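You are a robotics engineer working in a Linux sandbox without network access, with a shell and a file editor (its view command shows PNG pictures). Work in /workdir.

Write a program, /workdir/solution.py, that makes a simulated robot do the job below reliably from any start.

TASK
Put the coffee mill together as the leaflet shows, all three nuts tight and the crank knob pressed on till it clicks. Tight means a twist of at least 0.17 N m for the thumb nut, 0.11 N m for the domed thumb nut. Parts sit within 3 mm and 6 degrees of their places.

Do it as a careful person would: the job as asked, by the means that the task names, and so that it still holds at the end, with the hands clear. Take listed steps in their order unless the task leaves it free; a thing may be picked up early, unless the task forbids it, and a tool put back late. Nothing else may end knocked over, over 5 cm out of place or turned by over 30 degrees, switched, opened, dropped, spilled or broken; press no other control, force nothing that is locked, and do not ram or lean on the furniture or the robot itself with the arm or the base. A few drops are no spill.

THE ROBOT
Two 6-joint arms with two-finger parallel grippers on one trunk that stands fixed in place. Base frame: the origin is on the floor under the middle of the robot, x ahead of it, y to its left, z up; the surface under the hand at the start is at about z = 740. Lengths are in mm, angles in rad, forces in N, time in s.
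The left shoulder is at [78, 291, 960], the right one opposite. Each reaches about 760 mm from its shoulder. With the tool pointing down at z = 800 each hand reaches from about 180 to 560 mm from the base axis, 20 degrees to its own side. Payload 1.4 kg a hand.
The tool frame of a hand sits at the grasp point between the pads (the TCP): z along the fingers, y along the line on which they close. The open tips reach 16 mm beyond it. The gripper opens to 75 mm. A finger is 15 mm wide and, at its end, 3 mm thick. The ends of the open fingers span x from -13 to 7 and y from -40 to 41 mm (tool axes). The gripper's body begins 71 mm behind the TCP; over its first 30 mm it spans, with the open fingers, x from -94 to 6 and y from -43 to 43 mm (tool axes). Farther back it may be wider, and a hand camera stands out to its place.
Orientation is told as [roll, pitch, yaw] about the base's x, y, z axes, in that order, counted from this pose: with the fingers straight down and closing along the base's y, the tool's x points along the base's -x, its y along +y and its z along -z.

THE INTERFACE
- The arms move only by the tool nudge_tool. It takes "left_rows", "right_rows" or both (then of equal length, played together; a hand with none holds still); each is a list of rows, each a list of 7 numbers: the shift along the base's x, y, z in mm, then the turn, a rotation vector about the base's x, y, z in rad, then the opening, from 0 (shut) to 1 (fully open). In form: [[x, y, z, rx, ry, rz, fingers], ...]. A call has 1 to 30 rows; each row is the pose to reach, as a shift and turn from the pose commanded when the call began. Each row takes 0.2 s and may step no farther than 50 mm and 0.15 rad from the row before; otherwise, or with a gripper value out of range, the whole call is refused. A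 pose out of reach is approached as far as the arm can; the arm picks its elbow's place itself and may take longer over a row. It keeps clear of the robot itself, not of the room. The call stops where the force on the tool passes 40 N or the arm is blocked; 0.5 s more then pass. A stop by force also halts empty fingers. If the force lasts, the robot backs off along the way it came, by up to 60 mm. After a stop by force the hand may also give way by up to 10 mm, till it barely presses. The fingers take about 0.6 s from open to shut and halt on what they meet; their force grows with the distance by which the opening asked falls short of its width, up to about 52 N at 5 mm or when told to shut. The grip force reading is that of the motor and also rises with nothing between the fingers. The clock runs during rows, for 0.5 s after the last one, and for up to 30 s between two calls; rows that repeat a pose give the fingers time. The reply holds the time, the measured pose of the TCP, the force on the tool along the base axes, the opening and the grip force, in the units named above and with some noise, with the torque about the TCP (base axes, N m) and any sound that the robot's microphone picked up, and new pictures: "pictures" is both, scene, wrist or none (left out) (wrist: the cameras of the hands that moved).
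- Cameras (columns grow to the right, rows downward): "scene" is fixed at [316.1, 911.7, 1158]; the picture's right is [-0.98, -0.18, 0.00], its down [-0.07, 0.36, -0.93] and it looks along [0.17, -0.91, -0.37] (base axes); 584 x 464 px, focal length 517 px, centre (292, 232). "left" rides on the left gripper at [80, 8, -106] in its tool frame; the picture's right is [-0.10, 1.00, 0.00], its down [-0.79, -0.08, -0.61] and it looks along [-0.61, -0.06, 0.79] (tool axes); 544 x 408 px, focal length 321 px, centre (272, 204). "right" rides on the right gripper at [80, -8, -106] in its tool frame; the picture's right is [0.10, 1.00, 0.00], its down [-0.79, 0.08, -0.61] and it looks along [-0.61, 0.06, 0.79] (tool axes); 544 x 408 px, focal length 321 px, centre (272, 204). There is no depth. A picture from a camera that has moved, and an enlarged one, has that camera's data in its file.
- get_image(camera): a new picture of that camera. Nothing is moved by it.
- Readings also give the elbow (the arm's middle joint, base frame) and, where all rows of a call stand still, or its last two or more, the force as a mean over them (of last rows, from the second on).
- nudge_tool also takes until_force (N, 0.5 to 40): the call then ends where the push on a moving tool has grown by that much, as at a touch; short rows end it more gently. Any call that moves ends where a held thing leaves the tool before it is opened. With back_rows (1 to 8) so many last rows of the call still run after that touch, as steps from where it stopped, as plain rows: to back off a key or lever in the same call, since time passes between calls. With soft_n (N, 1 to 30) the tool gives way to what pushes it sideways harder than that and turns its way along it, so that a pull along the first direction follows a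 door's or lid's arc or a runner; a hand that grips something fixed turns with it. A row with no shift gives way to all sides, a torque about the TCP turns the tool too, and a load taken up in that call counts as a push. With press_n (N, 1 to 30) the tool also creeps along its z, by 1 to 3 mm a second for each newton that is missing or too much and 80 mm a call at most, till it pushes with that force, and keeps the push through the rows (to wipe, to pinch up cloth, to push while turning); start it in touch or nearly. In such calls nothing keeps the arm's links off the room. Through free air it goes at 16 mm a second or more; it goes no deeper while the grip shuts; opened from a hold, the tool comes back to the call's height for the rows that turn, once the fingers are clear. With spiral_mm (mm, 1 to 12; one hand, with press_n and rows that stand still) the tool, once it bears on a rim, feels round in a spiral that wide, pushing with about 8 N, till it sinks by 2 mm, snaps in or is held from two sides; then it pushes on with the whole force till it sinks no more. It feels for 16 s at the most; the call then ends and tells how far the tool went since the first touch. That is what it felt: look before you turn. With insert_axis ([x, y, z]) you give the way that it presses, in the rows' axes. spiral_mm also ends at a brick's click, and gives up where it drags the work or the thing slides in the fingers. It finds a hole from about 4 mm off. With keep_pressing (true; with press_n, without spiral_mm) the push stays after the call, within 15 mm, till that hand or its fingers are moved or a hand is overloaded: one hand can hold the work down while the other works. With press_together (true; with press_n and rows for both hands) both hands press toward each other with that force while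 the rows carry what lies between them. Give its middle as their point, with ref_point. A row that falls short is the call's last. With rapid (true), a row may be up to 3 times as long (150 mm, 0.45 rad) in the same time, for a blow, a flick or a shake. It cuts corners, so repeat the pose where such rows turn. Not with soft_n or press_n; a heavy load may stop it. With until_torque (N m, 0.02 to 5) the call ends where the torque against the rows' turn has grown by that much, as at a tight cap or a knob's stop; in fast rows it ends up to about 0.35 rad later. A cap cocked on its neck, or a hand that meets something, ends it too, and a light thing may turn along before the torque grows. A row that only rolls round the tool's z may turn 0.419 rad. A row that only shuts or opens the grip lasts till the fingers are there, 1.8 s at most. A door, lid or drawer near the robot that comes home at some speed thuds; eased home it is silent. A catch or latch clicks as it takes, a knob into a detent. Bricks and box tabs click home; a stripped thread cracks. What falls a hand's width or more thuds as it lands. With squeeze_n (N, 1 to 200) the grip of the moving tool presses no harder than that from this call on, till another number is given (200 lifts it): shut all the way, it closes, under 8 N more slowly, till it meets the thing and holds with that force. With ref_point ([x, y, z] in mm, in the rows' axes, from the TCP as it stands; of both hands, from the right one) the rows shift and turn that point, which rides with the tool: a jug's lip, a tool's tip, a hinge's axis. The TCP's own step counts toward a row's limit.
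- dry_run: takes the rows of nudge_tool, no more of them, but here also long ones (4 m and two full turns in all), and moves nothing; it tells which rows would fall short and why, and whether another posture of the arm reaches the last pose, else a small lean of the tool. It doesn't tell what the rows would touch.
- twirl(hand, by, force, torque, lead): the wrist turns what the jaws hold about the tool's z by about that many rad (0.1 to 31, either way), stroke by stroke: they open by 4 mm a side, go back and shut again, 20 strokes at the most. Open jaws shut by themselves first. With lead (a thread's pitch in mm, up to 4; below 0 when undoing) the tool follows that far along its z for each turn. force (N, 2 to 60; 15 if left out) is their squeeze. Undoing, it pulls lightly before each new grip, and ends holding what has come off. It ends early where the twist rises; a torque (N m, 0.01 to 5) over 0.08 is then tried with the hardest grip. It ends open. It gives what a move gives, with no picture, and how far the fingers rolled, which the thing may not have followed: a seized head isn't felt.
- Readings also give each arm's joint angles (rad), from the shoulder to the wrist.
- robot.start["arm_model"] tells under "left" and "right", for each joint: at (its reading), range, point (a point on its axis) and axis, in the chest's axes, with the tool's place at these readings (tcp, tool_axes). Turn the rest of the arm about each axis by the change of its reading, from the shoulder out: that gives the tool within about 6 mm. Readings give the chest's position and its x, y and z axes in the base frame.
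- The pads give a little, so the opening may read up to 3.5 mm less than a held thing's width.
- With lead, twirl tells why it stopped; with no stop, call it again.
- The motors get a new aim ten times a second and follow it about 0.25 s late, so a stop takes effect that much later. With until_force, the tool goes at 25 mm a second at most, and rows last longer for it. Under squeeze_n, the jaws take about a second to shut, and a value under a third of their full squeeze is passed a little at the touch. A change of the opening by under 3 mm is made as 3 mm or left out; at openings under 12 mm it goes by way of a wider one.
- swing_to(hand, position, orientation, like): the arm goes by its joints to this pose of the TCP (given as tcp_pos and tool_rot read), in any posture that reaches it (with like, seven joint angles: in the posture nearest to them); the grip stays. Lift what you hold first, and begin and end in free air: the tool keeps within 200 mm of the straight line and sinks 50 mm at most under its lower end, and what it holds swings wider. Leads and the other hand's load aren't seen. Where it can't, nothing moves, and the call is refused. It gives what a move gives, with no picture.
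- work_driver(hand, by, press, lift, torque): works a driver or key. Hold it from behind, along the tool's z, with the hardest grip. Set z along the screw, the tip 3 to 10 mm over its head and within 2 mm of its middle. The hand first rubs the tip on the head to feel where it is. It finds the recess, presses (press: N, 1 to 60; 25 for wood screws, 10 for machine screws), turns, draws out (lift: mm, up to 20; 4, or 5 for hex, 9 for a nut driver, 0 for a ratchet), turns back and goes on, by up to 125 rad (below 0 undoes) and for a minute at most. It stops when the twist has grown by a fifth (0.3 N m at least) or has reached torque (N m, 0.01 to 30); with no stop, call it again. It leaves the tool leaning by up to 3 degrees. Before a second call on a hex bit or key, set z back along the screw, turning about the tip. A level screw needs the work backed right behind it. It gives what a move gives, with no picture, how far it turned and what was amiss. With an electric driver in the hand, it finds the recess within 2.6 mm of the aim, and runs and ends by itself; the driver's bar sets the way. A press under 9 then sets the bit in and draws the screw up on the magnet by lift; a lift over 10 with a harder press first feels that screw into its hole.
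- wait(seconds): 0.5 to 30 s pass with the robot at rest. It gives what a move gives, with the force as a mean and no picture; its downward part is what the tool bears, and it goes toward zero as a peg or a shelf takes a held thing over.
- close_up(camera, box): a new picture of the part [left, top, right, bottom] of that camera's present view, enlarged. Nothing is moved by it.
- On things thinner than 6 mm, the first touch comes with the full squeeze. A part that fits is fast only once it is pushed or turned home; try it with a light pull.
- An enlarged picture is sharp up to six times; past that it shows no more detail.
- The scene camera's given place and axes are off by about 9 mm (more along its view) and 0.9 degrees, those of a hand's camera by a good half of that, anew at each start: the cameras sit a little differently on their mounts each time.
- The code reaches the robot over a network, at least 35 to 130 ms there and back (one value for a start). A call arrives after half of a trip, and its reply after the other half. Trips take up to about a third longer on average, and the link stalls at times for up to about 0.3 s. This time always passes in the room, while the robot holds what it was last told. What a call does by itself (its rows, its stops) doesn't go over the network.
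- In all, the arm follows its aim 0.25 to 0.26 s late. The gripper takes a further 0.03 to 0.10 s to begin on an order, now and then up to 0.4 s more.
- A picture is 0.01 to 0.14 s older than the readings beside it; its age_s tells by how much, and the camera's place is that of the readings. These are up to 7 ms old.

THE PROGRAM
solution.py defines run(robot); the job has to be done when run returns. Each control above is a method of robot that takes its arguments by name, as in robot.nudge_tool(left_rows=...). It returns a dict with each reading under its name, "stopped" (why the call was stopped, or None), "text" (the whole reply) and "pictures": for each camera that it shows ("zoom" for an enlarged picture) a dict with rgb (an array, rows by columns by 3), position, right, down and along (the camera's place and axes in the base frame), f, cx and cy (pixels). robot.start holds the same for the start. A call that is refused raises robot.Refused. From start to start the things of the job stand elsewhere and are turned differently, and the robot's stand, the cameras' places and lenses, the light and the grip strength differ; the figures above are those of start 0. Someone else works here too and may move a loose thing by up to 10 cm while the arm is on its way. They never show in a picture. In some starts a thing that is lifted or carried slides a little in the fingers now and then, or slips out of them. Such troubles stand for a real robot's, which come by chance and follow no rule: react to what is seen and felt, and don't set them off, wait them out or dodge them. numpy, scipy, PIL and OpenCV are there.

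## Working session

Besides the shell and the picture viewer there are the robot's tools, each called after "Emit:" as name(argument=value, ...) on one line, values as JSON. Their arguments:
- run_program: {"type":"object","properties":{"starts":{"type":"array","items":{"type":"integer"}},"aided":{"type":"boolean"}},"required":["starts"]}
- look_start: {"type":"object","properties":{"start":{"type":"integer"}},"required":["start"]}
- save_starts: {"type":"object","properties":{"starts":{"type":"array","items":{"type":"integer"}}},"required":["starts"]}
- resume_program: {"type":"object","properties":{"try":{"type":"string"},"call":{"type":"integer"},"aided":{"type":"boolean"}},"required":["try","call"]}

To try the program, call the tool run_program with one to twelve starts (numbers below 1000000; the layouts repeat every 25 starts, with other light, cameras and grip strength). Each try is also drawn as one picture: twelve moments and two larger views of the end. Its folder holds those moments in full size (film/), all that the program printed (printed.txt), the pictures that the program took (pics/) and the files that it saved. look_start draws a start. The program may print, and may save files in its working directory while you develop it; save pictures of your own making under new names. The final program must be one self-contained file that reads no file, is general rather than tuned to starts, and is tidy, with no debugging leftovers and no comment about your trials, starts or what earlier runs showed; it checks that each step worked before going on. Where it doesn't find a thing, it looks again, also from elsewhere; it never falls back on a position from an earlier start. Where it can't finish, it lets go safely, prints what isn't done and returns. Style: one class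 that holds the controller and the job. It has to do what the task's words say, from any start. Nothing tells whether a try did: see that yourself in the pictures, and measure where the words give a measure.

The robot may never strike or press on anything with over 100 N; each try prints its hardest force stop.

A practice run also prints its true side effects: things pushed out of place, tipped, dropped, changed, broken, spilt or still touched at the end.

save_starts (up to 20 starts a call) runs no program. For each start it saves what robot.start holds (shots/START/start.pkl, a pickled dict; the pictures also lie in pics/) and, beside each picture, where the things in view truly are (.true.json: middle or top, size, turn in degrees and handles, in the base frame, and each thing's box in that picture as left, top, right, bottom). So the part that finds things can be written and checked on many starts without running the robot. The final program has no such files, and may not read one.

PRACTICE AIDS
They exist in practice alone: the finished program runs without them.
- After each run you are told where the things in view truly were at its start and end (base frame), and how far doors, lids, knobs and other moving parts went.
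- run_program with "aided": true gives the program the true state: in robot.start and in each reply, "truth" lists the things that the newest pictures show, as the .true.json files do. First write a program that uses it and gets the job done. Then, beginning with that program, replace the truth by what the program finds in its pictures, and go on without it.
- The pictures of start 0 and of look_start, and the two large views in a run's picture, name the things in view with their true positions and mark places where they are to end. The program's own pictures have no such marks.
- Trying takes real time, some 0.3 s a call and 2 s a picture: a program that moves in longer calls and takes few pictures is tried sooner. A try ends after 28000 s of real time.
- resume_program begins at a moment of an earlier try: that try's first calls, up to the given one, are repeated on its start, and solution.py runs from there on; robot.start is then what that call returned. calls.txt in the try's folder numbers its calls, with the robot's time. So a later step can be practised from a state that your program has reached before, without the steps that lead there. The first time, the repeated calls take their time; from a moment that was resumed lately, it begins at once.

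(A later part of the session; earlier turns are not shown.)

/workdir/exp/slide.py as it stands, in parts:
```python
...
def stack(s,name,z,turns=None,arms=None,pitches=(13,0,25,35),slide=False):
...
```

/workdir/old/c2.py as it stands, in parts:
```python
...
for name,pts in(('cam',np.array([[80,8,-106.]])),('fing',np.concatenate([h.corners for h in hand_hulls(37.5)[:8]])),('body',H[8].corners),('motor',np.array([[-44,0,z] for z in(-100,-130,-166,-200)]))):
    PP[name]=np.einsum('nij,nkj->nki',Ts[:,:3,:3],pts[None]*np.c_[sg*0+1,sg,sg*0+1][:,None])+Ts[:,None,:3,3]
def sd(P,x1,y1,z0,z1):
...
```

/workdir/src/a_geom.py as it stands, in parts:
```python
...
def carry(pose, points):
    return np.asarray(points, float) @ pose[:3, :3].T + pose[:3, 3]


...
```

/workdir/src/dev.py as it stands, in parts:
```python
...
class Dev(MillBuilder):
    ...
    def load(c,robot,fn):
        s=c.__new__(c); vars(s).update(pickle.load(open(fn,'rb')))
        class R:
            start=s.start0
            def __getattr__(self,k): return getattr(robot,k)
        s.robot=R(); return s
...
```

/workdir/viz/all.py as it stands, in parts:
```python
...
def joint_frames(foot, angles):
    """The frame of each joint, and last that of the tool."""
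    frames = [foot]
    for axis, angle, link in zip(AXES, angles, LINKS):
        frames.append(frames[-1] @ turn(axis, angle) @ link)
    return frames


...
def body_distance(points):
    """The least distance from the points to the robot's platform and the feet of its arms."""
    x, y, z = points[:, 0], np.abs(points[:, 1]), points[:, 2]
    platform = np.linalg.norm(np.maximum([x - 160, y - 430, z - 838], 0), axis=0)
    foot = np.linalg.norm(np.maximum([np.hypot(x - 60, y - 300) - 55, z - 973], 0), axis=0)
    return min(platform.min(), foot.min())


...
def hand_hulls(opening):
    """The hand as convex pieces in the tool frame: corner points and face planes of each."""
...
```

```bash
cd /workdir; cat > tools/t16.py <<'E'
import pickle,glob,re,sys,numpy as np
src=''.join(open(f).read() for f in sorted(glob.glob('/workdir/src/[a-c]_*.py')));exec(src)
np.set_printoptions(precision=0,suppress=True,linewidth=200)
B,OK=pickle.load(open('/tmp/B.pkl','rb'))
H=hand_hulls(37)
def feats(side,foot,q):
    F=joint_frames(foot,q); T=F[-1]; s=1 if side=='left' else -1
    P=dict(fing=carry(T,np.concatenate([h.corners for h in H[:8]])),body=carry(T,H[8].corners),back=carry(T,H[9].corners),cam=carry(T,[[80,8*s,-106]]),
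      w5=F[4][None,:3,3],w4=F[3][None,:3,3],fore=np.linspace(F[2][:3,3],F[3][:3,3],10),up=np.linspace(F[1][:3,3],F[2][:3,3],10)[5:])
    return {k:body_distance(v) for k,v in P.items()},T,F
print(list(feats(*B[0][:3])[0]))
for b in sorted(B,key=lambda b:feats(*b[:3])[0]['cam'])[::2]:
    f,T,F=feats(*b[:3]); print(b[0][0],np.array(list(f.values())),'cam',carry(T,[80,0,-106]),'w5',F[4][:3,3],'tcp',T[:3,3],'q',np.degrees(b[2]),b[3],round(b[4]))
A=np.array([list(feats(*o)[0].values()) for o in OK]); print(np.sort(A,0)[[0,3,10,30]])
E
python tools/t16.py
```

```text
['fing', 'body', 'back', 'cam', 'w5', 'w4', 'fore', 'up']
l [ 41.  39.  58.  22. 136. 193. 193. 119.] cam [167. -44. 860.] w5 [261.  30. 929.] tcp [236.  10. 760.] q [-53.  32.  27. -59.   4.  92.] 8.0 6
l [ 44.  42.  62.  22. 136. 194. 194. 118.] cam [148. -36. 860.] w5 [257.   8. 932.] tcp [232.  -2. 762.] q [-56.  34.  23. -58.   5.  78.] 8.0 6
l [ 39.  40.  70.  22. 121. 126. 124. 132.] cam [120. 342. 885.] w5 [228. 351. 971.] tcp [221. 350. 799.] q [ 17.  -8.  67. -71.  -3. -12.] 6.0 6
l [ 41.  40.  59.  23. 137. 195. 195. 119.] cam [168. -45. 861.] w5 [262.  30. 931.] tcp [237.  10. 761.] q [-53.  32.  27. -59.   4.  92.] 4.0 6
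l [ 41.  39.  63.  25. 122. 114. 113. 133.] cam [147. 307. 863.] w5 [232. 259. 960.] tcp [244. 253. 789.] q [-13.  -7.  70. -82.  -5. -15.] 4.0 6
l [ 79.  75.  94.  25. 159. 216. 216. 123.] cam [172.  19. 861.] w5 [269.  49. 954.] tcp [274.  50. 783.] q [-50.  25.  31. -63.  15.  67.] 9.0 6
r [ 32.  32.  58.  25. 136. 171. 160. 133.] cam [ 108. -110.  863.] w5 [ 197. -116.  969.] tcp [ 224. -118.  799.] q [ 53.   4.  56. -74. -20. -55.] 9.0 6
l [ 38.  38.  63.  26. 140. 144. 140. 134.] cam [117. 160. 864.] w5 [202. 148. 971.] tcp [234. 143. 802.] q [-47.  -2.  63. -81.  16.  36.] 3.0 6
r [ 81.  77.  96.  26. 159. 160. 150. 132.] cam [ 173. -279.  860.] w5 [ 279. -254.  944.] tcp [ 270. -256.  772.] q [ 12.   9.  59. -80.   0.   1.] 5.0 6
l [ 11.  13.  50.  27. 133. 164. 155. 133.] cam [ 88. 120. 865.] w5 [176. 108. 970.] tcp [203. 105. 800.] q [-59.   2.  58. -76.  18.  49.] 4.0 6
l [ 25.  23.  45.  27. 106. 109. 108. 133.] cam [194. 213. 839.] w5 [220. 285. 954.] tcp [236. 328. 788.] q [ -5.  -6.  71. -73.  29.  73.] 5.0 6
r [ 40.  40.  71.  27. 151. 164. 157. 133.] cam [ 132. -110.  865.] w5 [ 193. -142.  985.] tcp [ 244. -169.  823.] q [ 50.  -3.  58. -63. -33. -75.] 8.0 6
l [ 57.  56.  82.  28. 155. 212. 191. 132.] cam [136.  66. 866.] w5 [195.  48. 989.] tcp [258.  29. 830.] q [-62.   9.  46. -83.  25.  39.] 8.0 6
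l [ 22.  20.  48.  28. 121. 130. 126. 133.] cam [176. 157. 865.] w5 [228. 246. 956.] tcp [229. 248. 784.] q [-18.  -2.  66. -67.  15.  77.] 5.0 6
l [ 62.  62.  87.  28. 158. 157. 152. 132.] cam [119. 111. 866.] w5 [165. 111. 996.] tcp [250. 111. 847.] q [-61.  -7.  60. -78.  38.  52.] 6.0 7
l [ 71.  70.  91.  29. 161. 215. 195. 130.] cam [167.  90. 865.] w5 [233.  58. 982.] tcp [279.  37. 817.] q [-54.  12.  44. -85.  15.  25.] 5.0 6
r [ 55.  46.  66.  29. 136. 139. 133. 133.] cam [ 183. -224.  836.] w5 [ 239. -168.  949.] tcp [ 269. -138.  782.] q [ 36.   6.  64. -98.   4.   8.] 8.0 6
l [ 16.  19.  56.  30. 139. 137. 133. 133.] cam [105. 177. 868.] w5 [187. 146. 975.] tcp [214. 136. 805.] q [-50.  -5.  64. -81.  12.  28.] 5.0 6
l [ 18.  19.  55.  31. 141. 213. 213. 126.] cam [127. -15. 869.] w5 [203.  36. 972.] tcp [222.  48. 802.] q [-62.  20.  34. -52.  22.  96.] 5.0 6
l [ 13.  15.  53.  31. 125. 131. 128. 133.] cam [ 97. 149. 869.] w5 [186. 171. 972.] tcp [207. 177. 801.] q [-46.  -7.  66. -70.  19.  58.] 7.0 6
r [ 64.  63.  84.  33. 143. 146. 141. 133.] cam [ 195. -171.  854.] w5 [ 242. -223.  973.] tcp [ 279. -264.  810.] q [ 23.  -4.  62. -71. -31. -67.] 6.0 6
l [ 14.  14.  39.  34. 124. 175. 161. 126.] cam [153. 301. 879.] w5 [259. 383. 913.] tcp [198. 336. 759.] q [ 23.  20.  55. -64.  -3.  15.] 4.0 6
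l [ 23.  29.  66.  35. 152. 215. 212. 127.] cam [132.  54. 873.] w5 [192.   1. 986.] tcp [223. -27. 819.] q [-66.  17.  36. -80.  12.  22.] 6.0 6
l [ 20.  31.  51.  37.  92. 114. 114. 123.] cam [114. 217. 893.] w5 [201. 264. 988.] tcp [210. 269. 817.] q [-14. -22.  71. -62.  12.  41.] 9.0 6
r [ 91.  93. 120.  38. 175. 186. 174. 134.] cam [108. -24. 876.] w5 [  87.  -29. 1013.] tcp [229.   4. 922.] q [  84.    1.   53. -100.  -65.  -40.] 5.0 6
r [102.  90.  98.  39. 145.  81.  81. 134.] cam [ 193. -103.  851.] w5 [ 158. -120.  983.] tcp [298. -51. 912.] q [  61.    0.   77. -156.  -34.   -7.] 4.0 5
l [ 13.  13.  39.  39. 123. 178. 178. 121.] cam [151.  -0. 877.] w5 [258.  79. 911.] tcp [197.  34. 757.] q [-48.  30.  38. -67. -12.  85.] 5.0 6
r [105. 105. 126.  40. 173. 170. 160. 133.] cam [138.  -8. 878.] w5 [ 101.  -21. 1011.] tcp [250.  29. 940.] q [  82.    5.   56. -131.  -62.  -18.] 4.0 6
r [112. 109. 128.  41. 174. 160. 152. 133.] cam [165. -25. 878.] w5 [ 132.  -37. 1012.] tcp [277.  17. 936.] q [  75.    3.   59. -133.  -53.  -15.] 8.0 6
l [ 17.  17.  51.  43. 126. 132. 128. 134.] cam [ 98. 195. 881.] w5 [211. 199. 961.] tcp [195. 198. 790.] q [-34.  -3.  66. -70.   6.  36.] 5.0 6
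r [ 17.  16.  41.  44. 128. 148. 140. 131.] cam [ 167. -245.  882.] w5 [ 249. -345.  930.] tcp [ 211. -299.  769.] q [-13.  11.  62. -68.   3. -37.] 6.0 6
r [109. 104. 123.  45. 173. 142. 137. 133.] cam [185. -85. 873.] w5 [ 178.  -88. 1010.] tcp [300. -27. 905.] q [  61.   -4.   63. -122.  -31.  -15.] 6.0 6
l [ 26.  45.  65.  47. 104. 136. 134. 123.] cam [148. 234. 916.] w5 [ 212.  316. 1006.] tcp [212. 316. 834.] q [  6. -22.  66. -54.  10.  45.] 5.0 6
l [ 23.  21.  40.  50. 124. 133. 127. 132.] cam [190. 429. 871.] w5 [243. 316. 930.] tcp [224. 357. 764.] q [  5.   8.  65. -73.   0. -70.] 7.0 6
l [  9.  17.  54.  51. 139. 156. 149. 134.] cam [ 91. 165. 889.] w5 [202. 153. 971.] tcp [187. 154. 799.] q [-46.  -0.  60. -67.   6.  39.] 6.0 6
l [ 15.  19.  57.  57. 146. 182. 169. 132.] cam [132.  88. 895.] w5 [232. 152. 965.] tcp [207. 136. 796.] q [-41.   7.  53. -62.   4.  73.] 7.0 6
l [ 29.  32.  70.  59. 160. 220. 220. 124.] cam [197.  65. 878.] w5 [220. -17. 986.] tcp [229. -48. 817.] q [-63.  22.  28. -76.  -5. -10.] 5.0 6
l [ 26.  50.  88.  61. 158. 170. 162. 132.] cam [156. 240. 914.] w5 [ 210.  155. 1007.] tcp [213. 150. 835.] q [-44.  -9.  57. -64.  -4. -13.] 3.0 6
l [ 26.  25.  55.  63. 115. 128. 125. 133.] cam [229. 250. 854.] w5 [228. 330. 966.] tcp [227. 370. 799.] q [ 10.  -7.  67. -65.  28.  79.] 9.0 6
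l [ 30.  37.  74.  65. 161. 212. 197. 130.] cam [212.  88. 863.] w5 [217.  33. 989.] tcp [222. -41. 833.] q [-60.  13.  43. -93. -16. -20.] 5.0 6
l [ 18.  17.  47.  66. 133. 188. 188. 124.] cam [178.  13. 903.] w5 [264. 120. 921.] tcp [205.  47. 777.] q [-41.  24.  45. -69. -18.  93.] 8.0 6
l [ 22.  21.  51.  67. 129. 140. 135. 133.] cam [197. 198. 898.] w5 [243. 318. 947.] tcp [222. 264. 785.] q [  6.   3.  64. -65.  -5.  63.] 7.0 6
l [ 17.  18.  53.  72. 142. 174. 161. 129.] cam [171. 345. 910.] w5 [262. 245. 936.] tcp [205. 308. 787.] q [-15.  14.  56. -57.   8. -32.] 5.0 6
l [ 26.  23.  49.  75. 116. 119. 117. 133.] cam [227. 329. 834.] w5 [227. 264. 956.] tcp [227. 201. 796.] q [-12.  -5.  69. -73. -35. -75.] 7.0 6
r [ 38.   7.  15.  79.  54.  67.  67. 114.] cam [213. -48. 887.] w5 [115.  48. 892.] tcp [286.  63. 879.] q [  81.   45.   42. -167.  -61.   82.] 3.0 6
l [ 29.  52.  90.  81. 179. 244. 217. 130.] cam [194. 112. 907.] w5 [ 211.   22. 1010.] tcp [215.  -0. 839.] q [-61.  13.  34. -68.  -7. -17.] 6.0 6
l [ 21.  36.  73.  85. 163. 231. 210. 128.] cam [147. 164. 923.] w5 [243.  81. 979.] tcp [205. 114. 814.] q [-50.  16.  37. -51.  -0.   9.] 5.0 6
l [ 29.  31.  67.  93. 157. 210. 188. 131.] cam [243. 129. 853.] w5 [232.  70. 977.] tcp [218.   3. 819.] q [-53.  11.  47. -86. -27. -41.] 9.0 6
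l [ 27.  36.  69.  99. 149. 174. 162. 133.] cam [198. 346. 935.] w5 [248. 220. 962.] tcp [217. 299. 812.] q [-23.   6.  56. -51.  10. -45.] 6.0 6
l [ 22.  19.  45. 101. 134. 177. 164. 132.] cam [118. 522. 856.] w5 [203. 478. 955.] tcp [217. 471. 784.] q [ 51.   9.  55. -68. -20. -78.] 4.0 6
r [ 24.  31.  64. 105. 142. 158. 149. 133.] cam [ 196. -450.  931.] w5 [ 255. -327.  950.] tcp [ 215. -411.  805.] q [ -8.   6.  59. -60. -17.  71.] 6.0 6
r [ 28.  35.  62. 110. 143. 211. 200. 126.] cam [ 210. -248.  936.] w5 [ 243. -115.  955.] tcp [ 220. -206.  810.] q [ 45.  19.  41. -45.  -9.  29.] 6.0 6
r [ 27.  36.  67. 111. 147. 215. 215. 123.] cam [ 205. -196.  935.] w5 [243. -65. 960.] tcp [ 218. -149.  812.] q [ 52.  24.  31. -41.  -6.  21.] 9.0 6
r [ 44.  41.  63. 112. 125. 158. 148. 131.] cam [ 186. -114.  939.] w5 [ 77. -33. 963.] tcp [232.   3. 897.] q [  86.   11.   59. -122.  -50.   59.] 6.0 6
r [ 29.  28.  55. 113. 142. 166. 156. 133.] cam [ 248. -286.  917.] w5 [ 230. -415.  962.] tcp [ 239. -352.  802.] q [-34.   4.  57. -59.   6. -64.] 8.0 6
r [ 28.  26.  54. 116. 116. 131. 128. 133.] cam [ 232. -460.  916.] w5 [ 228. -330.  963.] tcp [ 230. -392.  802.] q [-10.  -4.  66. -63.  -6. 102.] 9.0 6
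r [ 43.  40.  61. 120. 123. 162. 162. 123.] cam [211. -16. 938.] w5 [ 91.  48. 961.] tcp [239. 108. 897.] q [  85.   25.   41. -124.  -42.   67.] 5.0 6
l [ 30.  40.  76. 120. 166. 199. 182. 133.] cam [256. 402. 919.] w5 [185. 500. 986.] tcp [205. 472. 818.] q [ 58.   5.  49. -55.   3.  68.] 6.0 6
l [ 30.  48.  84. 126. 167. 185. 173. 133.] cam [273. 234. 875.] w5 [239. 171. 993.] tcp [214. 124. 830.] q [-36.  -1.  53. -57. -33. -81.] 8.0 6
l [ 34.  32.  66. 127. 120. 142. 138. 133.] cam [273. 204. 910.] w5 [234. 319. 974.] tcp [246. 283. 807.] q [  6.  -6.  63. -57.   2. 103.] 6.0 6
l [ 28.  29.  62. 145. 116. 145. 141. 132.] cam [258. 242. 951.] w5 [216. 369. 984.] tcp [240. 295. 831.] q [ 24.  -9.  63. -53. -12.  84.] 3.0 6
r [ 35.  54.  81. 147. 122. 155. 150. 132.] cam [ 291. -287.  915.] w5 [ 219. -375.  993.] tcp [ 231. -360.  822.] q [ -25.   -9.   60.  -49.   -8. -104.] 9.0 6
l [ 26.  23.  48. 152. 120. 138. 134. 133.] cam [257. 386. 948.] w5 [228. 252. 964.] tcp [249. 346. 821.] q [-16.  -3.  64. -60.  19. -86.] 5.0 6
l [ 32.  32.  66. 153. 117. 140. 137. 132.] cam [283. 410. 919.] w5 [231. 297. 978.] tcp [250. 338. 812.] q [  -1.   -8.   64.  -56.    0. -113.] 8.0 6
l [ 20.  27.  58. 162. 117. 146. 142. 132.] cam [270. 298. 970.] w5 [189. 188. 985.] tcp [247. 266. 843.] q [-41.  -9.  63. -52.  20. -85.] 3.0 6
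[[  2.   5.  13.  16.  62.  65.  65. 111.]
 [  8.  10.  24.  19.  68.  69.  68. 111.]
 [ 12.  16.  33.  23.  74.  74.  73. 111.]
 [ 18.  21.  40.  27.  89.  83.  83. 112.]]
```

```bash
cd /workdir; cat > tools/t17.py <<'E'
import pickle,glob,re,sys,numpy as np
from scipy.optimize import least_squares
src=''.join(open(f).read() for f in sorted(glob.glob('/workdir/src/[a-c]_*.py')));exec(src)
np.set_printoptions(precision=0,suppress=True,linewidth=200)
B,OK=pickle.load(open('/tmp/B.pkl','rb'))
def TT(L): return np.array([joint_frames(b[1],b[2])[-1] for b in L]),np.array([1 if b[0]=='left' else -1 for b in L])
TB,SB=TT(B); TO,SO=TT(OK)
def bd(P,b):
    x,y,z=P[...,0],np.abs(P[...,1]),P[...,2]
    d=np.stack([x-b[0],y-b[1],z-b[2]]); pl=np.linalg.norm(np.maximum(d,0),axis=0)+np.minimum(d.max(0),0)
    d=np.stack([np.hypot(x-60,y-300)-b[3],z-b[4]]); ft=np.linalg.norm(np.maximum(d,0),axis=0)+np.minimum(d.max(0),0)
    return np.minimum(pl,ft)
def dist(p,T,S):
    c=p[5:].reshape(-1,4); C=np.repeat(c[None,:,:3],len(T),0); C[:,:,1]*=S[:,None]
    P=np.einsum('nij,nkj->nki',T[:,:3,:3],C)+T[:,None,:3,3]
    return bd(P,p[:5])-c[:,3]
b0=np.array([160,430,838,55,973.])
near=dist(np.r_[b0,0,0,0,0,80,8,-106,0,-44,0,-80,20],TO,SO).min(1)<90; TO,SO=TO[near],SO[near]; print(len(TO))
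rng=np.random.default_rng(0); best=[]
for K in(3,5,7):
  bb=None
  for it in range(12):
    c=np.array([[80,8,-106,30]]+[[rng.uniform(-80,10),rng.uniform(-30,30),rng.uniform(-130,0),rng.uniform(25,50)] for _ in range(K-1)],float)
    p0=np.r_[b0,c.ravel()]
    f=lambda p:np.r_[dist(p,TB,SB).min(1),.5*np.minimum(dist(p,TO,SO).min(1)+2,0),(p[:5]-b0)*.15,(p[5:]-p0[5:])*.01]
    r=least_squares(f,p0,loss='soft_l1',f_scale=3,max_nfev=40)
    if bb is None or r.cost<bb.cost: bb=r
  p=bb.x; d=dist(p,TB,SB); print(K,round(bb.cost),p[:5],'\n',p[5:].reshape(-1,4),np.bincount(d.argmin(1)),'\n',np.sort(d.min(1))[[0,2,6,20,65,110,-7,-4,-3,-2,-1]],np.sort(dist(p,TO,SO).min(1))[[0,3,10,30]])
E
time python tools/t17.py
```

```text
2598
3 588 [164. 432. 856.  54. 973.] 
 [[  86.    8. -121.   18.]
 [ -28.  -20.  -56.   51.]
 [ -26.   27.  -52.   45.]] [46 50 34] 
 [-11. -10.  -6.  -3.   0.   3.   7.  10.  11.  18.  21.] [-8. -7. -4. -1.]
5 272 [163. 431. 858.  55. 973.] 
 [[  84.    8. -123.   18.]
 [  -8.  -41.  -45.   24.]
 [ -57.   96.   -1.  -27.]
 [ -70.  -34.  -67.   33.]
 [ -10.   37.  -53.   29.]] [48 36  8 13 25] 
 [-8. -5. -4. -1.  0.  2.  4.  5.  6.  8. 18.] [-6. -3. -2.  0.]
7 255 [161. 431. 855.  52. 973.] 
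 [[  85.    8. -122.   21.]
 [   2.   56.  -64.   10.]
 [ -68.  -34.  -66.   36.]
 [   1.  -55.  -54.   12.]
 [ -28.   25.  -49.   49.]
 [ -58.    2.  -45.   34.]
 [ -10.  -31.  -30.   30.]] [46 12 14 24 23  0 11] 
 [-10.  -8.  -3.  -1.   0.   1.   3.   4.   8.  10.  18.] [-6. -5. -3. -0.]
real	1m23.605s
user	2m25.551s
sys	0m2.183s
```

```bash
cd /workdir; cat > tools/t16.py <<'E'
import pickle,glob,re,sys,numpy as np
src=''.join(open(f).read() for f in sorted(glob.glob('/workdir/src/[a-c]_*.py')));exec(src)
np.set_printoptions(precision=0,suppress=True,linewidth=200)
B,OK=pickle.load(open('/tmp/B.pkl','rb'))
H=hand_hulls(75)
def edges(hs): return np.concatenate([np.linspace(a,b,7) for h in hs for a,b in itertools.combinations(h.corners,2)])
E=[edges(H[:4]+H[4:8]),edges(H[8:9]),edges(H[9:10])]
def feats(side,foot,q):
    F=joint_frames(foot,q); T=F[-1]; s=1 if side=='left' else -1
    P=dict(fing=carry(T,E[0]),body=carry(T,E[1]),back=carry(T,E[2]),cam=carry(T,[[84,8*s,-114]]),
      w5=F[4][None,:3,3])
    return {k:body_distance(v) for k,v in P.items()},T,F
A=np.array([list(feats(*o[:3])[0].values()) for o in B])
m=A[:,3]>45
print('no cam',np.sort(A[m,:2].min(1))); print('cam',np.sort(A[A[:,:2].min(1)>25,3]))
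for b,a in zip(B,A):
    if a[:2].min()>20 and a[3]>36: f,T,F=feats(*b[:3]); print(b[0][0],a,'cam',carry(T,[84,0,-114]),'w5',F[4][:3,3],'tcp',T[:3,3],'q',np.degrees(b[2]),b[3],round(b[4]))
A=np.array([list(feats(*o)[0].values()) for o in OK[::2]]); print(np.sort(A,0)[[0,3,10,30]])
E
python tools/t16.py
```

```text
no cam [ 0.  2.  3.  3.  3.  3.  4.  4.  5.  5.  6.  6.  6.  7.  7.  7.  7.  7.  7.  8.  8.  8.  8.  9.  9.  9.  9.  9.  9. 10. 10. 11. 11. 11. 11. 11. 11. 11. 11. 12. 12. 12. 12. 12. 13. 13. 13. 13. 14.
 14. 16. 16. 19. 20. 20. 20. 21. 21. 21. 22. 22. 22. 22. 23. 23. 24. 24. 24. 24. 25.]
cam [18. 24. 26. 28. 29. 29. 29. 30. 30. 30. 30. 30. 30. 31. 31. 31. 31. 31. 31. 31. 31. 31. 31. 31. 31. 32. 32. 32. 32. 32. 32. 32. 35. 37. 37. 38. 38. 38. 38. 40. 40.]
l [ 21.  29.  62. 146. 116.] cam [259. 240. 960.] w5 [216. 369. 984.] tcp [240. 295. 831.] q [ 24.  -9.  63. -53. -12.  84.] 3.0 6
r [104. 105. 126.  38. 173.] cam [130. -11. 876.] w5 [ 101.  -21. 1011.] tcp [250.  29. 940.] q [  82.    5.   56. -131.  -62.  -18.] 4.0 6
r [ 90.  95. 120.  40. 174.] cam [169.  -6. 875.] w5 [ 161.  -16. 1012.] tcp [250. 101. 922.] q [  70.    9.   53. -134.  -17.   -5.] 8.0 6
r [23. 40. 52. 82. 96.] cam [ 97. 102. 928.] w5 [ 82. -36. 934.] tcp [229.  52. 914.] q [  85.   24.   64. -160.  -68. -107.] 5.0 6
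r [103. 104. 123.  40. 173.] cam [177. -89. 872.] w5 [ 178.  -88. 1010.] tcp [300. -27. 905.] q [  61.   -4.   63. -122.  -31.  -15.] 6.0 6
l [ 22.  32.  66. 159. 117.] cam [285. 414. 927.] w5 [231. 297. 978.] tcp [250. 338. 812.] q [  -1.   -8.   64.  -56.    0. -113.] 8.0 6
r [ 24.  40.  53. 100.  98.] cam [ 177. -107.  929.] w5 [ 87.  -2. 936.] tcp [257.   8. 913.] q [  85.   27.   56. -153.  -65.   72.] 6.0 6
r [ 99. 101. 103.  38. 159.] cam [124. -83. 876.] w5 [ 101.  -95. 1012.] tcp [238. -24. 935.] q [  79.  -12.   72. -133.  -50.  -14.] 3.0 6
r [ 22.  35.  68. 159. 138.] cam [ 291. -305.  937.] w5 [ 217. -411.  984.] tcp [ 246. -370.  820.] q [-35.  -4.  59. -55.   2. -90.] 8.0 6
r [ 24.  40.  61. 121. 123.] cam [208. -23. 941.] w5 [ 91.  48. 961.] tcp [239. 108. 897.] q [  85.   25.   41. -124.  -42.   67.] 5.0 6
l [ 23.  36.  70. 139. 140.] cam [273. 325. 908.] w5 [233. 211. 975.] tcp [241. 233. 805.] q [-27.  -2.  59. -59.  -7. -82.] 4.0 6
r [ 24.  41.  63. 123. 126.] cam [ 208. -148.  943.] w5 [ 89. -81. 964.] tcp [233. -17. 896.] q [  82.    3.   72. -134.  -38.   69.] 3.0 6
l [ 22.  35.  68. 158. 157.] cam [296. 319. 929.] w5 [229. 429. 979.] tcp [254. 389. 813.] q [ 37.   2.  55. -56.  -1.  84.] 8.0 6
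l [ 21.  31.  65. 132. 119.] cam [274. 200. 917.] w5 [233. 319. 974.] tcp [245. 283. 806.] q [  6.  -6.  64. -57.   2. 102.] 5.0 6
l [ 22.  32.  66. 133. 120.] cam [274. 200. 917.] w5 [234. 319. 974.] tcp [246. 283. 807.] q [  6.  -6.  63. -57.   2. 103.] 6.0 6
r [110. 109. 128.  38. 174.] cam [157. -28. 876.] w5 [ 132.  -37. 1012.] tcp [277.  17. 936.] q [  75.    3.   59. -133.  -53.  -15.] 8.0 6
l [ 20.  34.  67. 151. 151.] cam [318. 291. 845.] w5 [262. 364. 949.] tcp [242. 391. 780.] q [ 18.  10.  55. -56.  25. 111.] 7.0 6
r [ 89.  93. 120.  37. 175.] cam [ 99. -26. 875.] w5 [  87.  -29. 1013.] tcp [229.   4. 922.] q [  84.    1.   53. -100.  -65.  -40.] 5.0 6
l [ 21.  43.  74. 168. 111.] cam [276. 321. 955.] w5 [199. 213. 995.] tcp [234. 261. 833.] q [-32. -13.  63. -50.   5. -93.] 10.0 6
r [103. 105. 112.  37. 171.] cam [165. -97. 874.] w5 [ 157. -101. 1012.] tcp [287. -40. 918.] q [  64.  -10.   69. -126.  -37.  -14.] 6.0 6
r [ 24.  41.  63. 114. 125.] cam [ 182. -121.  942.] w5 [ 77. -33. 963.] tcp [232.   3. 897.] q [  86.   11.   59. -122.  -50.   59.] 6.0 6
l [ 43.  47.  58.  38. 104.] cam [102. 376. 891.] w5 [193. 383. 995.] tcp [227. 386. 826.] q [ 32. -23.  70. -71. -12. -25.] 4.0 6
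r [ 25.  41.  62. 119. 126.] cam [ 199. -105.  942.] w5 [100. -11. 964.] tcp [255.  17. 896.] q [  82.   15.   53. -119.  -49.   59.] 4.0 6
[[  2.   2.  13.  19.  64.]
 [  5.  13.  26.  21.  72.]
 [  7.  19.  34.  25.  83.]
 [ 11.  23.  43.  32. 102.]]
```

```bash
cd /workdir; sed -n 44,49p runs/043_start113/calls.txt | cut -c1-600; cat src/c_xgrip.py
```

```text
44 15.1 s nudge_tool
45 15.2 s get_image
46 21.1 s nudge_tool
47 21.2 s get_image
48 27.7 s nudge_tool
49 27.8 s get_image


# ---------------------------------------------------------------- holding and fitting

def pinch(offset, tip, yaw=0.0, pitch=0.0):
    """The hand's pose, in a thing's frame, with its fingertips on both sides of the point (0, offset, tip)."""
    back = np.interp(pitch / DEG, [10, 30, 38, 47], [7, 2.5, 1, 3])
    rise = max(0.0, -12.5 * math.sin(pitch))
    return standing(0, offset, tip + rise, yaw) @ shift(-back) @ pointing(0, pitch) @ shift(-8, 0, -15.5)


PITCH_HANDICAPS = {-20: 9, 0: 1.5, 13: 0, 25: 3, 35: 7, 41: 9, 47: 11}


def grip_rule(width, tip, offset=0.0, bearings=range(0, 180, 15), spares=(), slack=16):
    """How a thing is held: its width between the pads, the height of their tips, and the grasps that may be used.

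    The spares are further places to take it by; only the steep grasps at the others are good for fitting it.
    """
    places = [(width, tip, offset, bearing, 0) for bearing in bearings] + [(*spare, 6) for spare in spares]
    grasps = [Record(pose=turn(2, bearing * DEG) @ pinch(offset, tip, flip, pitch * DEG), width=width,
                     opening=width + slack, handicap=handicap + extra)
              for pitch, handicap in PITCH_HANDICAPS.items() for width, tip, offset, bearing, extra in places
              for flip in (0, math.pi)]
    return Record(width=width, tip=tip, grasps=grasps, good=np.array([grasp.handicap < 5 for grasp in grasps]))


GRIPS = {'case': grip_rule(43, 81, 43.5, range(0, 360, 90)),
         'drawer': grip_rule(7, 33, -36.5, [0], [(4, 29, 27, 90), (4, 29, 27, -90), (4, 29, 60.2, 0)]),
         'ring': grip_rule(44, 14), 'spindle': grip_rule(10, 64), 'hopper': grip_rule(5, 31, 36.6, range(0, 360, 15), slack=9),
         'nut': grip_rule(22, 13), 'lid': grip_rule(22, 11.5), 'bush': grip_rule(18, 2.5), 'wheel': grip_rule(36, 2),
         'crank': grip_rule(22, 2.5, 0, [0], [(8, 9, CRANK_ARM, -90)]), 'washer': grip_rule(20, -4, 0, [90]),
         'dome': grip_rule(24, 3), 'knob': grip_rule(31, 14)}


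def fitting(host, seat, mouth, turns=24, tilt=0, rest=None, over=None, torque=None):
    """Where a part belongs on the case, and the heights at which it meets its host, is let go and is carried in.

    It fits in so many turns about its axis; one with little play is set on at a tilt (degrees),
    with the leading edge up if it goes over a peg, and down if it goes into a hole.
    """
    return Record(host=host, seat=shift(*seat), mouth=mouth - seat[2], rest=(rest or seat[2]) - seat[2],
                  over=(over or mouth) - seat[2], turns=np.linspace(0, 2 * math.pi, turns, endpoint=False),
                  tilt=tilt * DEG, torque=torque)


# In the leaflet's order.  The torques are as the wrist reads them, its own friction included.
FITTINGS = {
    'case': fitting(None, (0, 0, 0), 0),
    'drawer': fitting('case', (0, -32, 9), 9, turns=1),
    'ring': fitting('case', (0, 0, 78), 90, tilt=-7),
    'spindle': fitting('case', (0, 0, 60), 102, turns=4, over=112),
    'hopper': fitting('case', (0, 0, 90), 108, turns=2, tilt=8, over=185),
    'first nut': fitting('case', (*STUDS[0], 94), 108, tilt=10, rest=100, torque=0.32),
    'second nut': fitting('case', (*STUDS[1], 94), 108, tilt=10, rest=100, torque=0.32),
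    'lid': fitting('spindle', (0, 0, 124), 190),
    'bush': fitting('spindle', (0, 0, 146), 190),
    'wheel': fitting('spindle', (0, 0, 156), 190),
    'crank': fitting('spindle', (0, 0, 164), 190, turns=1, tilt=10),
    'washer': fitting('spindle', (0, 0, 174), 190, tilt=10, rest=178.5),
    'dome': fitting('spindle', (0, 0, 177.5), 190, tilt=10, rest=184, torque=0.28),
    'knob': fitting('crank', (CRANK_ARM, 0, 170), 185),
}
WEIGHTS = {'case': 7.0, 'drawer': 0.9, 'ring': 1.4, 'spindle': 1.1, 'hopper': 2.6, 'nut': 0.5, 'lid': 2.0,
           'crank': 0.8, 'dome': 0.6}
HOVER = 22
THREAD_TURNS = 6.2
# The drawer's way in: it starts this far out, and the fingers that hold it can follow it this far.
DRAWER_START, DRAWER_END = shift(y=-109), shift(y=-28)
# Poses of the shut fingers on the drawer's knob, leaning away from the case.
DRAWER_KNOB = 0, -64, 21
DRAWER_PUSHES = [turn(0, lean * DEG) @ pinch(0, 0, flip, pitch * DEG)
                 for lean in (20, 35) for pitch in (0, 15, 30) for flip in (0, math.pi)]
# Poses of a level hand at the crank's end: with a finger on each side, and with one above and one below.
CRANK_CAGES = [standing(0, 0, 6, math.pi + side * DEG) @ pointing(0, pitch * DEG) @ shift(-1, 0, -3)
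               for pitch in (84, 76, 68) for side in (0, -15, 15, -30, 30)]
KNOB_PINCHES = [standing(1, 0, 20, math.pi + side * DEG) @ pointing(0, 84 * DEG) @ turn(2, roll) @ shift(-1, 0, -12)
                for side in (0, -15, 15, -30, 30, -45, 45, -60, 60) for roll in (-math.pi / 2, math.pi / 2)]
# Poses, in their frames, from which a hand looks over the case and along the crank.
CASE_VIEWS = [standing(0, 0, 215, yaw * DEG) @ shift(-35) @ pointing() for yaw in (90, 110, 70)]
CRANK_VIEWS = [shift(25, 0, 85) @ pointing(yaw * DEG, pitch * DEG)
               for yaw in (0, 20, 40, 60, 80, 100) for pitch in (10, 25)]
# What has to be free round the case while the drawer goes in, and while the mill is built.
DOCK_ZONE = [box(-91, 91, -91, 91, -1e3, 1e3), box(-48, 48, -215, 0, -1e3, 1e3)]
SITE_ZONE = [box(-103, 103, -103, 103, -1e3, 1e3), box(-40, 40, -130, 0, -1e3, 1e3)]


def in_zone(zone, pose, points, margin=0.0):
    local = carry(inverse(pose), points)
    return np.any([inside(solid, local, margin) for solid in zone], axis=0)


def drawn_out(gap):
    """The drawer's pose, against its seat, when it stands so far out; from half way on it droops over the sill."""
    droop = min(2.7 / max(95 - gap, 1), 0.12) * np.clip((gap - 35) / 10, 0, 1)
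    return shift(y=-33) @ turn(0, droop) @ shift(y=33 - gap)


def lift_from(pose):
    """The poses that a thing passes when it is taken from here or set down here."""
    return [raised(pose, 50), raised(pose, 5)]


def ways_in(name, site):
    """For each turn in which a part fits, the poses that it passes on its way on to a case at the site."""
    rule = FITTINGS[name]
    passed = ([raised(DRAWER_START, 45), DRAWER_START, DRAWER_END] if name == 'drawer'
              else [shift(z=rule.over + HOVER + 5), shift(z=rule.rest + 5)])
    return [[site @ rule.seat @ turn(2, spin) @ pose for pose in passed] for spin in rule.turns]


def crank_end(pose):
    return standing(*carry(pose, (CRANK_ARM, 0, 0)), yaw_of(pose))
```

```bash
cd /workdir; cat src/g_carry.py
```

```text
    # ------------------------------------------------------------ choosing grasps and places

    def ease(self, arm, pose, opening, cloud):
        """How well a pose of the hand suits the arm and keeps off the cloud; -inf if it will not do."""
        angles, room = self.solve(arm, pose)
        blind = behind_platform(np.r_[pose[:2, 3], TABLE], carry(pose, arm.mount[:3, 3])) and pose[2, 3] < 850
        gap = self.clearance(arm, pose, opening, cloud) if room > 0.07 and not blind else -1
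        return min(gap, 12) + 20 * min(room, 0.3) - abs(angles[5]) if gap >= 4 else -math.inf

    def judge(self, thing, cloud):
        """A function that rates each arm with each grasp for a list of the thing's poses, on top of earlier ratings."""
        grasps, known = GRIPS[thing.kind].grasps, {}

        def worst(arm, grasp, poses):
            least = math.inf
            for pose in poses:
                hand = pose @ grasp.pose
                key = arm.side, (hand.round(2) + 0.0).tobytes()
                if key not in known:
                    known[key] = self.ease(arm, hand, grasp.opening, cloud)
                least = min(least, known[key])
                if least == -math.inf:
                    break
            return least - grasp.handicap / 2

        def rate(poses, earlier=0.0):
            ratings = np.zeros((2, len(grasps))) + earlier
            for side, index in zip(*np.nonzero(ratings > -math.inf)):
                ratings[side, index] += worst(self.arms[side], grasps[index], poses)
            return ratings

        return rate

    def choose(self, scores):
        """The index of the best score, or None; after setbacks, good scores take turns."""
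        scores = np.asarray(scores)
        scores = scores + self.dice.normal(size=scores.shape) * min(self.setbacks, 2)
        return np.unravel_index(scores.argmax(), scores.shape) if scores.max() > -math.inf else None

    def foreseen(self, name, site):
        """Points on all that will be about when a part is due, if the case stands at the site by then."""
        earlier = [self.things[other] for other in list(FITTINGS)[:list(FITTINGS).index(name)]]
        return np.concatenate([self.cloud(self.things[name], *earlier)]
                              + [carry(site @ FITTINGS[other.name].seat, other.shape.skin) for other in earlier])

    def prospects(self, thing, site):
        """The ratings for taking a part when it is due, and those for then fitting it in each of its turns."""
        judge = self.judge(thing, self.foreseen(thing.name, site))
        taking = judge(lift_from(upright(thing.pose)))
        return taking, np.array([judge(way, taking) for way in ways_in(thing.name, site)])

    def site_for(self, thing):
        """Where the case will stand when the part is due."""
        return self.sites.get('dock' if thing.name == 'drawer' else 'site', upright(self.things['case'].pose))

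    def free_places(self, thing):
        """For each of the free spots out of the case's way, the handiest first, a thing's poses there."""
        shape, tree = thing.shape, cKDTree(self.cloud(thing)[:, :2])
        turns = np.array([turn(2, yaw) @ shift(*-shape.middle[:2]) for yaw in FITTINGS['case'].turns])
        spots = level_grid(WHOLE_TABLE, TABLE, 12).reshape(-1, 3)
        inner = min((shape.high - shape.low)[:2]) / 2
        spots = spots[(self.on_bench(spots) > 0) & (tree.query(spots[:, :2])[0] > inner + 12)]
        rims = spots[:, None, None] + [carry(pose, shape.outline) for pose in turns]
        gaps = np.where((self.on_bench(rims) > -25) & (rims[..., 0] > 182) & (rims[..., 0] < self.back - 10),
                        tree.query(rims[..., :2])[0], 0)
        for name, zone in (('dock', DOCK_ZONE[:1] if thing.name == 'drawer' else DOCK_ZONE), ('site', SITE_ZONE)):
            if name in self.sites and not (name == 'site' and thing.name == 'drawer'):
                gaps[in_zone(zone, self.sites[name], rims, 4)] = 0
        gaps = gaps.min(2)
        reach = np.linalg.norm((spots - self.arms[0].foot[:3, 3])[:, :2], axis=1)
        costs = (np.maximum(reach - 400, 0) + 0.3 * np.linalg.norm(spots - thing.pose[:3, 3], axis=1)
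                 - 4 * np.minimum(gaps.max(1), 45))
        kept = []
        for index in np.argsort(costs):
            if gaps[index].max() > 14 and all(length(spots[index] - spot) > 30 for spot in kept):
                kept.append(spots[index])
                yield shift(*spots[index]) @ turns[gaps[index] > 14]

    def on_bench(self, points):
        """How far inside the stretch of table that the parts were found on the points lie."""
        return -(points[..., :2] @ self.bench[:, :2].T + self.bench[:, 2]).max(-1)

    def easiest(self, arm, ways, opening, cloud):
        """The index of the best of several ways, each a list of hand poses; early ones are preferred."""
        index = self.choose([min(self.ease(arm, pose, opening, cloud) for pose in way) - 0.25 * rank
                             for rank, way in enumerate(ways)])
        return index and index[0]

    # ------------------------------------------------------------ carrying

    def holding(self, arm, pose):
        """The hand's pose that puts the held thing at this one."""
        return pose @ inverse(arm.grasp)

    def withdraw(self, arm):
        """Leave a tight place by the way that was noted on going in."""
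        if arm.retreat is not None:
            retreat, arm.retreat = arm.retreat, None
            self.go(arm, retreat, 8)

    def grips(self, arm, width):
        return max(1.5, width - 6) < arm.opening < width + 4

    def pick(self, arm, thing, grasp):
        self.park(self.other(arm))
        planned = upright(thing.pose)
        self.travel(arm, raised(planned @ grasp.pose, 45), grasp.opening)
        self.review(arm)
        self.locate(arm, thing, recheck=thing.kind in ('hopper', 'crank') and thing.host is None)
        pose = upright(thing.pose)
        if abs(wrapped(yaw_of(pose) - yaw_of(planned))) > 0.3:
            raise Setback(f'the {thing.name} lies the other way round')
        goal = raised(pose @ grasp.pose, 0 if thing.host else max(0.0, 0.5 - GRIPS[thing.kind].tip))
        arm.retreat = raised(goal, 45)
        self.go(arm, raised(goal, 20), 8)
        self.arrive(arm, goal)
        self.grip(arm, 0, squeeze_n=200)
        if not self.grips(arm, grasp.width):
            self.grip(arm, grasp.opening)
            raise Setback(f'the fingers missed the {thing.name}')
        arm.held, arm.grip, arm.origin = thing, grasp, (pose, thing.host)
        arm.grasp = inverse(self.hand(arm)) @ pose
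        arm.retreat = shift(max(0.0, 180 - carry(pose, thing.shape.outline)[:, 0].min())) @ arm.retreat
        self.bear(arm, sum(WEIGHTS.get(member.kind, 0.1) for member in self.family(thing)))
        self.withdraw(arm)
        self.sight_held(arm)

    def let_go(self, arm, pose, host=None, lift=45):
        """Open the fingers on a thing that now stands at this pose, and lift the hand off it."""
        self.bear(arm, 0.0)
        thing, arm.held, arm.retreat = arm.held, None, raised(self.hand(arm), lift)
        self.put(thing, pose, host)
        self.grip(arm, arm.grip.opening)
        self.withdraw(arm)

    def set_down(self, arm, pose, host=None):
        thing = arm.held
        self.travel(arm, self.holding(arm, raised(pose, 40)))
        self.sight_held(arm)
        arm.retreat = self.hand(arm)
        self.go(arm, self.holding(arm, raised(pose, 8)), 8)
        self.go(arm, self.holding(arm, raised(pose, -4 if thing.kind == 'case' else -2)), 3, touching=True)
        self.let_go(arm, pose, host)
        self.locate(arm, thing)

    def relay(self, thing):
        """Stand a part on a free spot from which it can be fitted with a steep hand."""
        rule, site = GRIPS[thing.kind], self.site_for(thing)
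        now, later = self.judge(thing, self.cloud(thing)), self.judge(thing, self.foreseen(thing.name, site))
        taking = now(lift_from(upright(thing.pose)))
        onward = np.max([later(way, np.where(rule.good, 0, -math.inf)) for way in ways_in(thing.name, site)], 0)
        options = []
        for tried, poses in enumerate(self.free_places(thing)):
            if len(options) == 4 or options and tried > 10:
                break
            if any(scores.max() > -math.inf and length((poses[0] - arm.foot)[:2, 3]) < 620
                   for arm, scores in zip(self.arms, taking)):
                seconds = [later(lift_from(pose), onward).max() for pose in poses]
                scores = np.array([now(lift_from(pose), taking + second) for pose, second in zip(poses, seconds)])
                index = self.choose(scores)
                if index:
                    options.append((scores[index] - 1.5 * len(options), poses[index[0]], *index[1:]))
        if not options:
            raise Setback(f'there is no free spot for the {thing.name}')
        _, pose, side, grasp = max(options, key=lambda option: option[0])
        self.pick(self.arms[side], thing, rule.grasps[grasp])
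        self.set_down(self.arms[side], pose)

    def fetch(self, thing):
        """Pick a part up so that it can be fitted; returns the arm and the part's turn on its seat."""
        rule = GRIPS[thing.kind]
        for relayed in (False, True):
            scores = self.prospects(thing, upright(self.things['case'].pose))[1]
            if relayed or thing.host or self.setbacks % 2 or scores[..., rule.good].max() > -math.inf:
                index = self.choose(scores)
                if index:
                    self.pick(self.arms[index[1]], thing, rule.grasps[index[2]])
                    return self.arms[index[1]], FITTINGS[thing.name].turns[index[0]]
            if relayed or thing.host:
                raise Setback(f'neither hand can take the {thing.name} to its seat')
            self.relay(thing)

    # ------------------------------------------------------------ standing the case where both hands can work

    def in_the_way(self, pose, zone):
        return [thing for thing in self.loose() if thing.name != 'case'
                and in_zone(zone, pose, carry(thing.pose, thing.shape.outline)).any()]

    def movable(self):
        """The names of the loose parts that a hand can take as things are."""
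        return {thing.name for thing in self.loose() if thing.kind in GRIPS
                and self.judge(thing, self.cloud(thing))(lift_from(upright(thing.pose))).max() > -math.inf}

    def rank_places(self, places, zone, movable, cleared=()):
        """Of the (cost, pose) places, those that the case could get, by their cost with the clearing added."""
        ranked = []
        for cost, pose in places:
            if pose is self.things['case'].pose or (self.on_bench(pose[:3, 3]) > 25
                                                    and carry(pose, SHAPES['case'].outline)[:, 0].max() < self.back):
                things = self.in_the_way(pose, zone)
                if zone is DOCK_ZONE:
                    things = [thing for thing in things
                              if thing.name != 'drawer' or thing in self.in_the_way(pose, zone[:1])]
                if all(thing.name in movable for thing in things):
                    cost += sum(0.7 + (thing.shape.reach / 45) ** 2 for thing in things if thing.name not in cleared)
                    ranked.append((cost + 0.3 * self.setbacks * self.dice.random(), pose))
        return [upright(pose) for _, pose in sorted(ranked, key=lambda place: place[0])]

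    def case_move(self, start, goal, zone):
        """The ratings for carrying the case between two poses, once the zone at the goal is cleared."""
        case = self.things['case']
        if self.same_place(start, goal):
            return np.zeros(1)
        judge = self.judge(case, self.cloud(case, *self.in_the_way(goal, zone)))
        return judge([raised(start, 60), raised(start, 5), raised(goal, 60), raised(goal, 5)])

    def same_place(self, a, b):
        return length((a - b)[:2, 3]) < 6 and abs(wrapped(yaw_of(a) - yaw_of(b))) < 3 * DEG

    def site_flaws(self, site, movable, enough):
        """How many steps could not be done with the case at the site; the count stops once it is enough."""
        case, seat = self.things['case'], FITTINGS['drawer'].seat
        cloud = np.r_[self.cloud(*self.parts()), carry(site, case.shape.skin)]
        end = crank_end(site @ FITTINGS['crank'].seat @ turn(1, 6 * DEG))
        flaws = 2 * sum(self.easiest(self.arms[1], [[end @ pose, end @ pose @ shift(z=-50)] for pose in poses],
                                     opening, cloud) is None for poses, opening in ((CRANK_CAGES, 50), (KNOB_PINCHES, 70)))
        flaws += 0.5 * (self.push_for(site @ seat, np.eye(4), cloud) is None)
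        if flaws < enough and self.things['drawer'].host:
            flaws += 9 * (self.case_move(upright(case.pose), site, SITE_ZONE).max() == -math.inf)
        for thing in self.parts():
            if flaws < enough and thing.name not in movable | {'case', 'drawer'} and not thing.lost:
                taking, giving = self.prospects(thing, site)
                flaws += (giving if thing.host else taking).max() == -math.inf
        return flaws

    def choose_site(self, movable):
        """A pose for the case at which the left hand reaches the spindle's top and the right hand the crank."""
        case = self.things['case']

        def strain(pose):
            left, right = (length((pose - arm.foot)[:2, 3]) for arm in self.arms)
            return max((left - 335) / 42, (right - 520) / 60, abs(wrapped(yaw_of(pose) + 110 * DEG)) / 0.55, 0)

        poses = [standing(x, y, TABLE, yaw * DEG) for x in range(320, 441, 12) for y in range(50, 221, 12)
                 for yaw in range(-134, -85, 8)]
        places = [(strain(pose) ** 2 + (pose is not case.pose), pose) for pose in poses + [case.pose]
                  if strain(pose) < 1]
        tried, best, least = [], None, 9
        for site in self.rank_places(places, SITE_ZONE, movable):
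            if least and len(tried) < 25 and all(
                    length(twist_between(site, other) * (1, 1, 1, 0, 0, 120)) > 25 for other in tried):
                tried.append(site)
                flaws = self.site_flaws(site, movable, least)
                if flaws < least:
                    best, least = site, flaws
        if best is None:
            raise Setback('there is no place for the case that both hands reach')
        return best

    def choose_dock(self, site, movable):
        """A pose for the case, on its way to the site, at which the drawer can be put in."""
        case, drawer = self.things['case'], self.things['drawer']
        places = [(0, case.pose), (0.2, site)] + [
            (1.2 + length((x, y)) / 200, standing(*near[:2, 3] + (x, y), TABLE, yaw * DEG))
            for near in (case.pose, site) for x in range(-60, 61, 20) for y in range(-60, 61, 20)
            for yaw in range(0, 360, 15)]
        cleared = {thing.name for thing in self.in_the_way(site, SITE_ZONE)} - {'drawer'}
        for dock in self.rank_places(places, DOCK_ZONE, movable, cleared):
            cloud = np.r_[self.cloud(case, drawer, *self.in_the_way(dock, DOCK_ZONE)), carry(dock, case.shape.skin)]
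            giving = self.judge(drawer, cloud)(ways_in('drawer', dock)[0], np.where(GRIPS['drawer'].good, 0, -math.inf))
            if (giving.max() > -math.inf and self.push_for(dock @ FITTINGS['drawer'].seat, DRAWER_END, cloud)
                    and self.case_move(upright(case.pose), dock, DOCK_ZONE).max() > -math.inf
                    and self.case_move(dock, site, SITE_ZONE).max() > -math.inf):
                return dock
        raise Setback('there is no place for the case with room for the drawer')

    def stand_case(self, goal, zone, things):
        """Put the given things out of the way, and the case at the goal."""
        case = self.things['case']
        for thing in things:
            self.relay(thing)
        if not self.same_place(case.pose, goal):
            index = self.choose(self.case_move(upright(case.pose), goal, zone))
            if index is None:
                raise Setback('neither hand can carry the case')
            self.pick(self.arms[index[0]], case, GRIPS['case'].grasps[index[1]])
            self.set_down(self.arms[index[0]], goal)

    def dock_case(self):
        movable = self.movable()
        site = self.choose_site(movable)
        dock = self.choose_dock(site, movable)
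        self.sites = {'site': site, 'dock': dock}
        under = self.in_the_way(dock, DOCK_ZONE[:1])
        self.stand_case(dock, DOCK_ZONE, [thing for thing in self.in_the_way(dock, DOCK_ZONE)
                                          if thing.name != 'drawer' or thing in under])

    def settle_case(self):
        """Stand the case at its site, having moved the parts that would be under it or hard to get at."""
        movable = self.movable()
        site = self.choose_site(movable)
        self.sites = {'site': site}
        near = self.in_the_way(site, SITE_ZONE)
        self.stand_case(site, SITE_ZONE, [
            thing for thing in self.loose() if thing in near or thing.name in movable - {'case'}
            and self.judge(thing, self.foreseen(thing.name, site))(lift_from(upright(thing.pose))).max() == -math.inf])
        self.sites = {}
```

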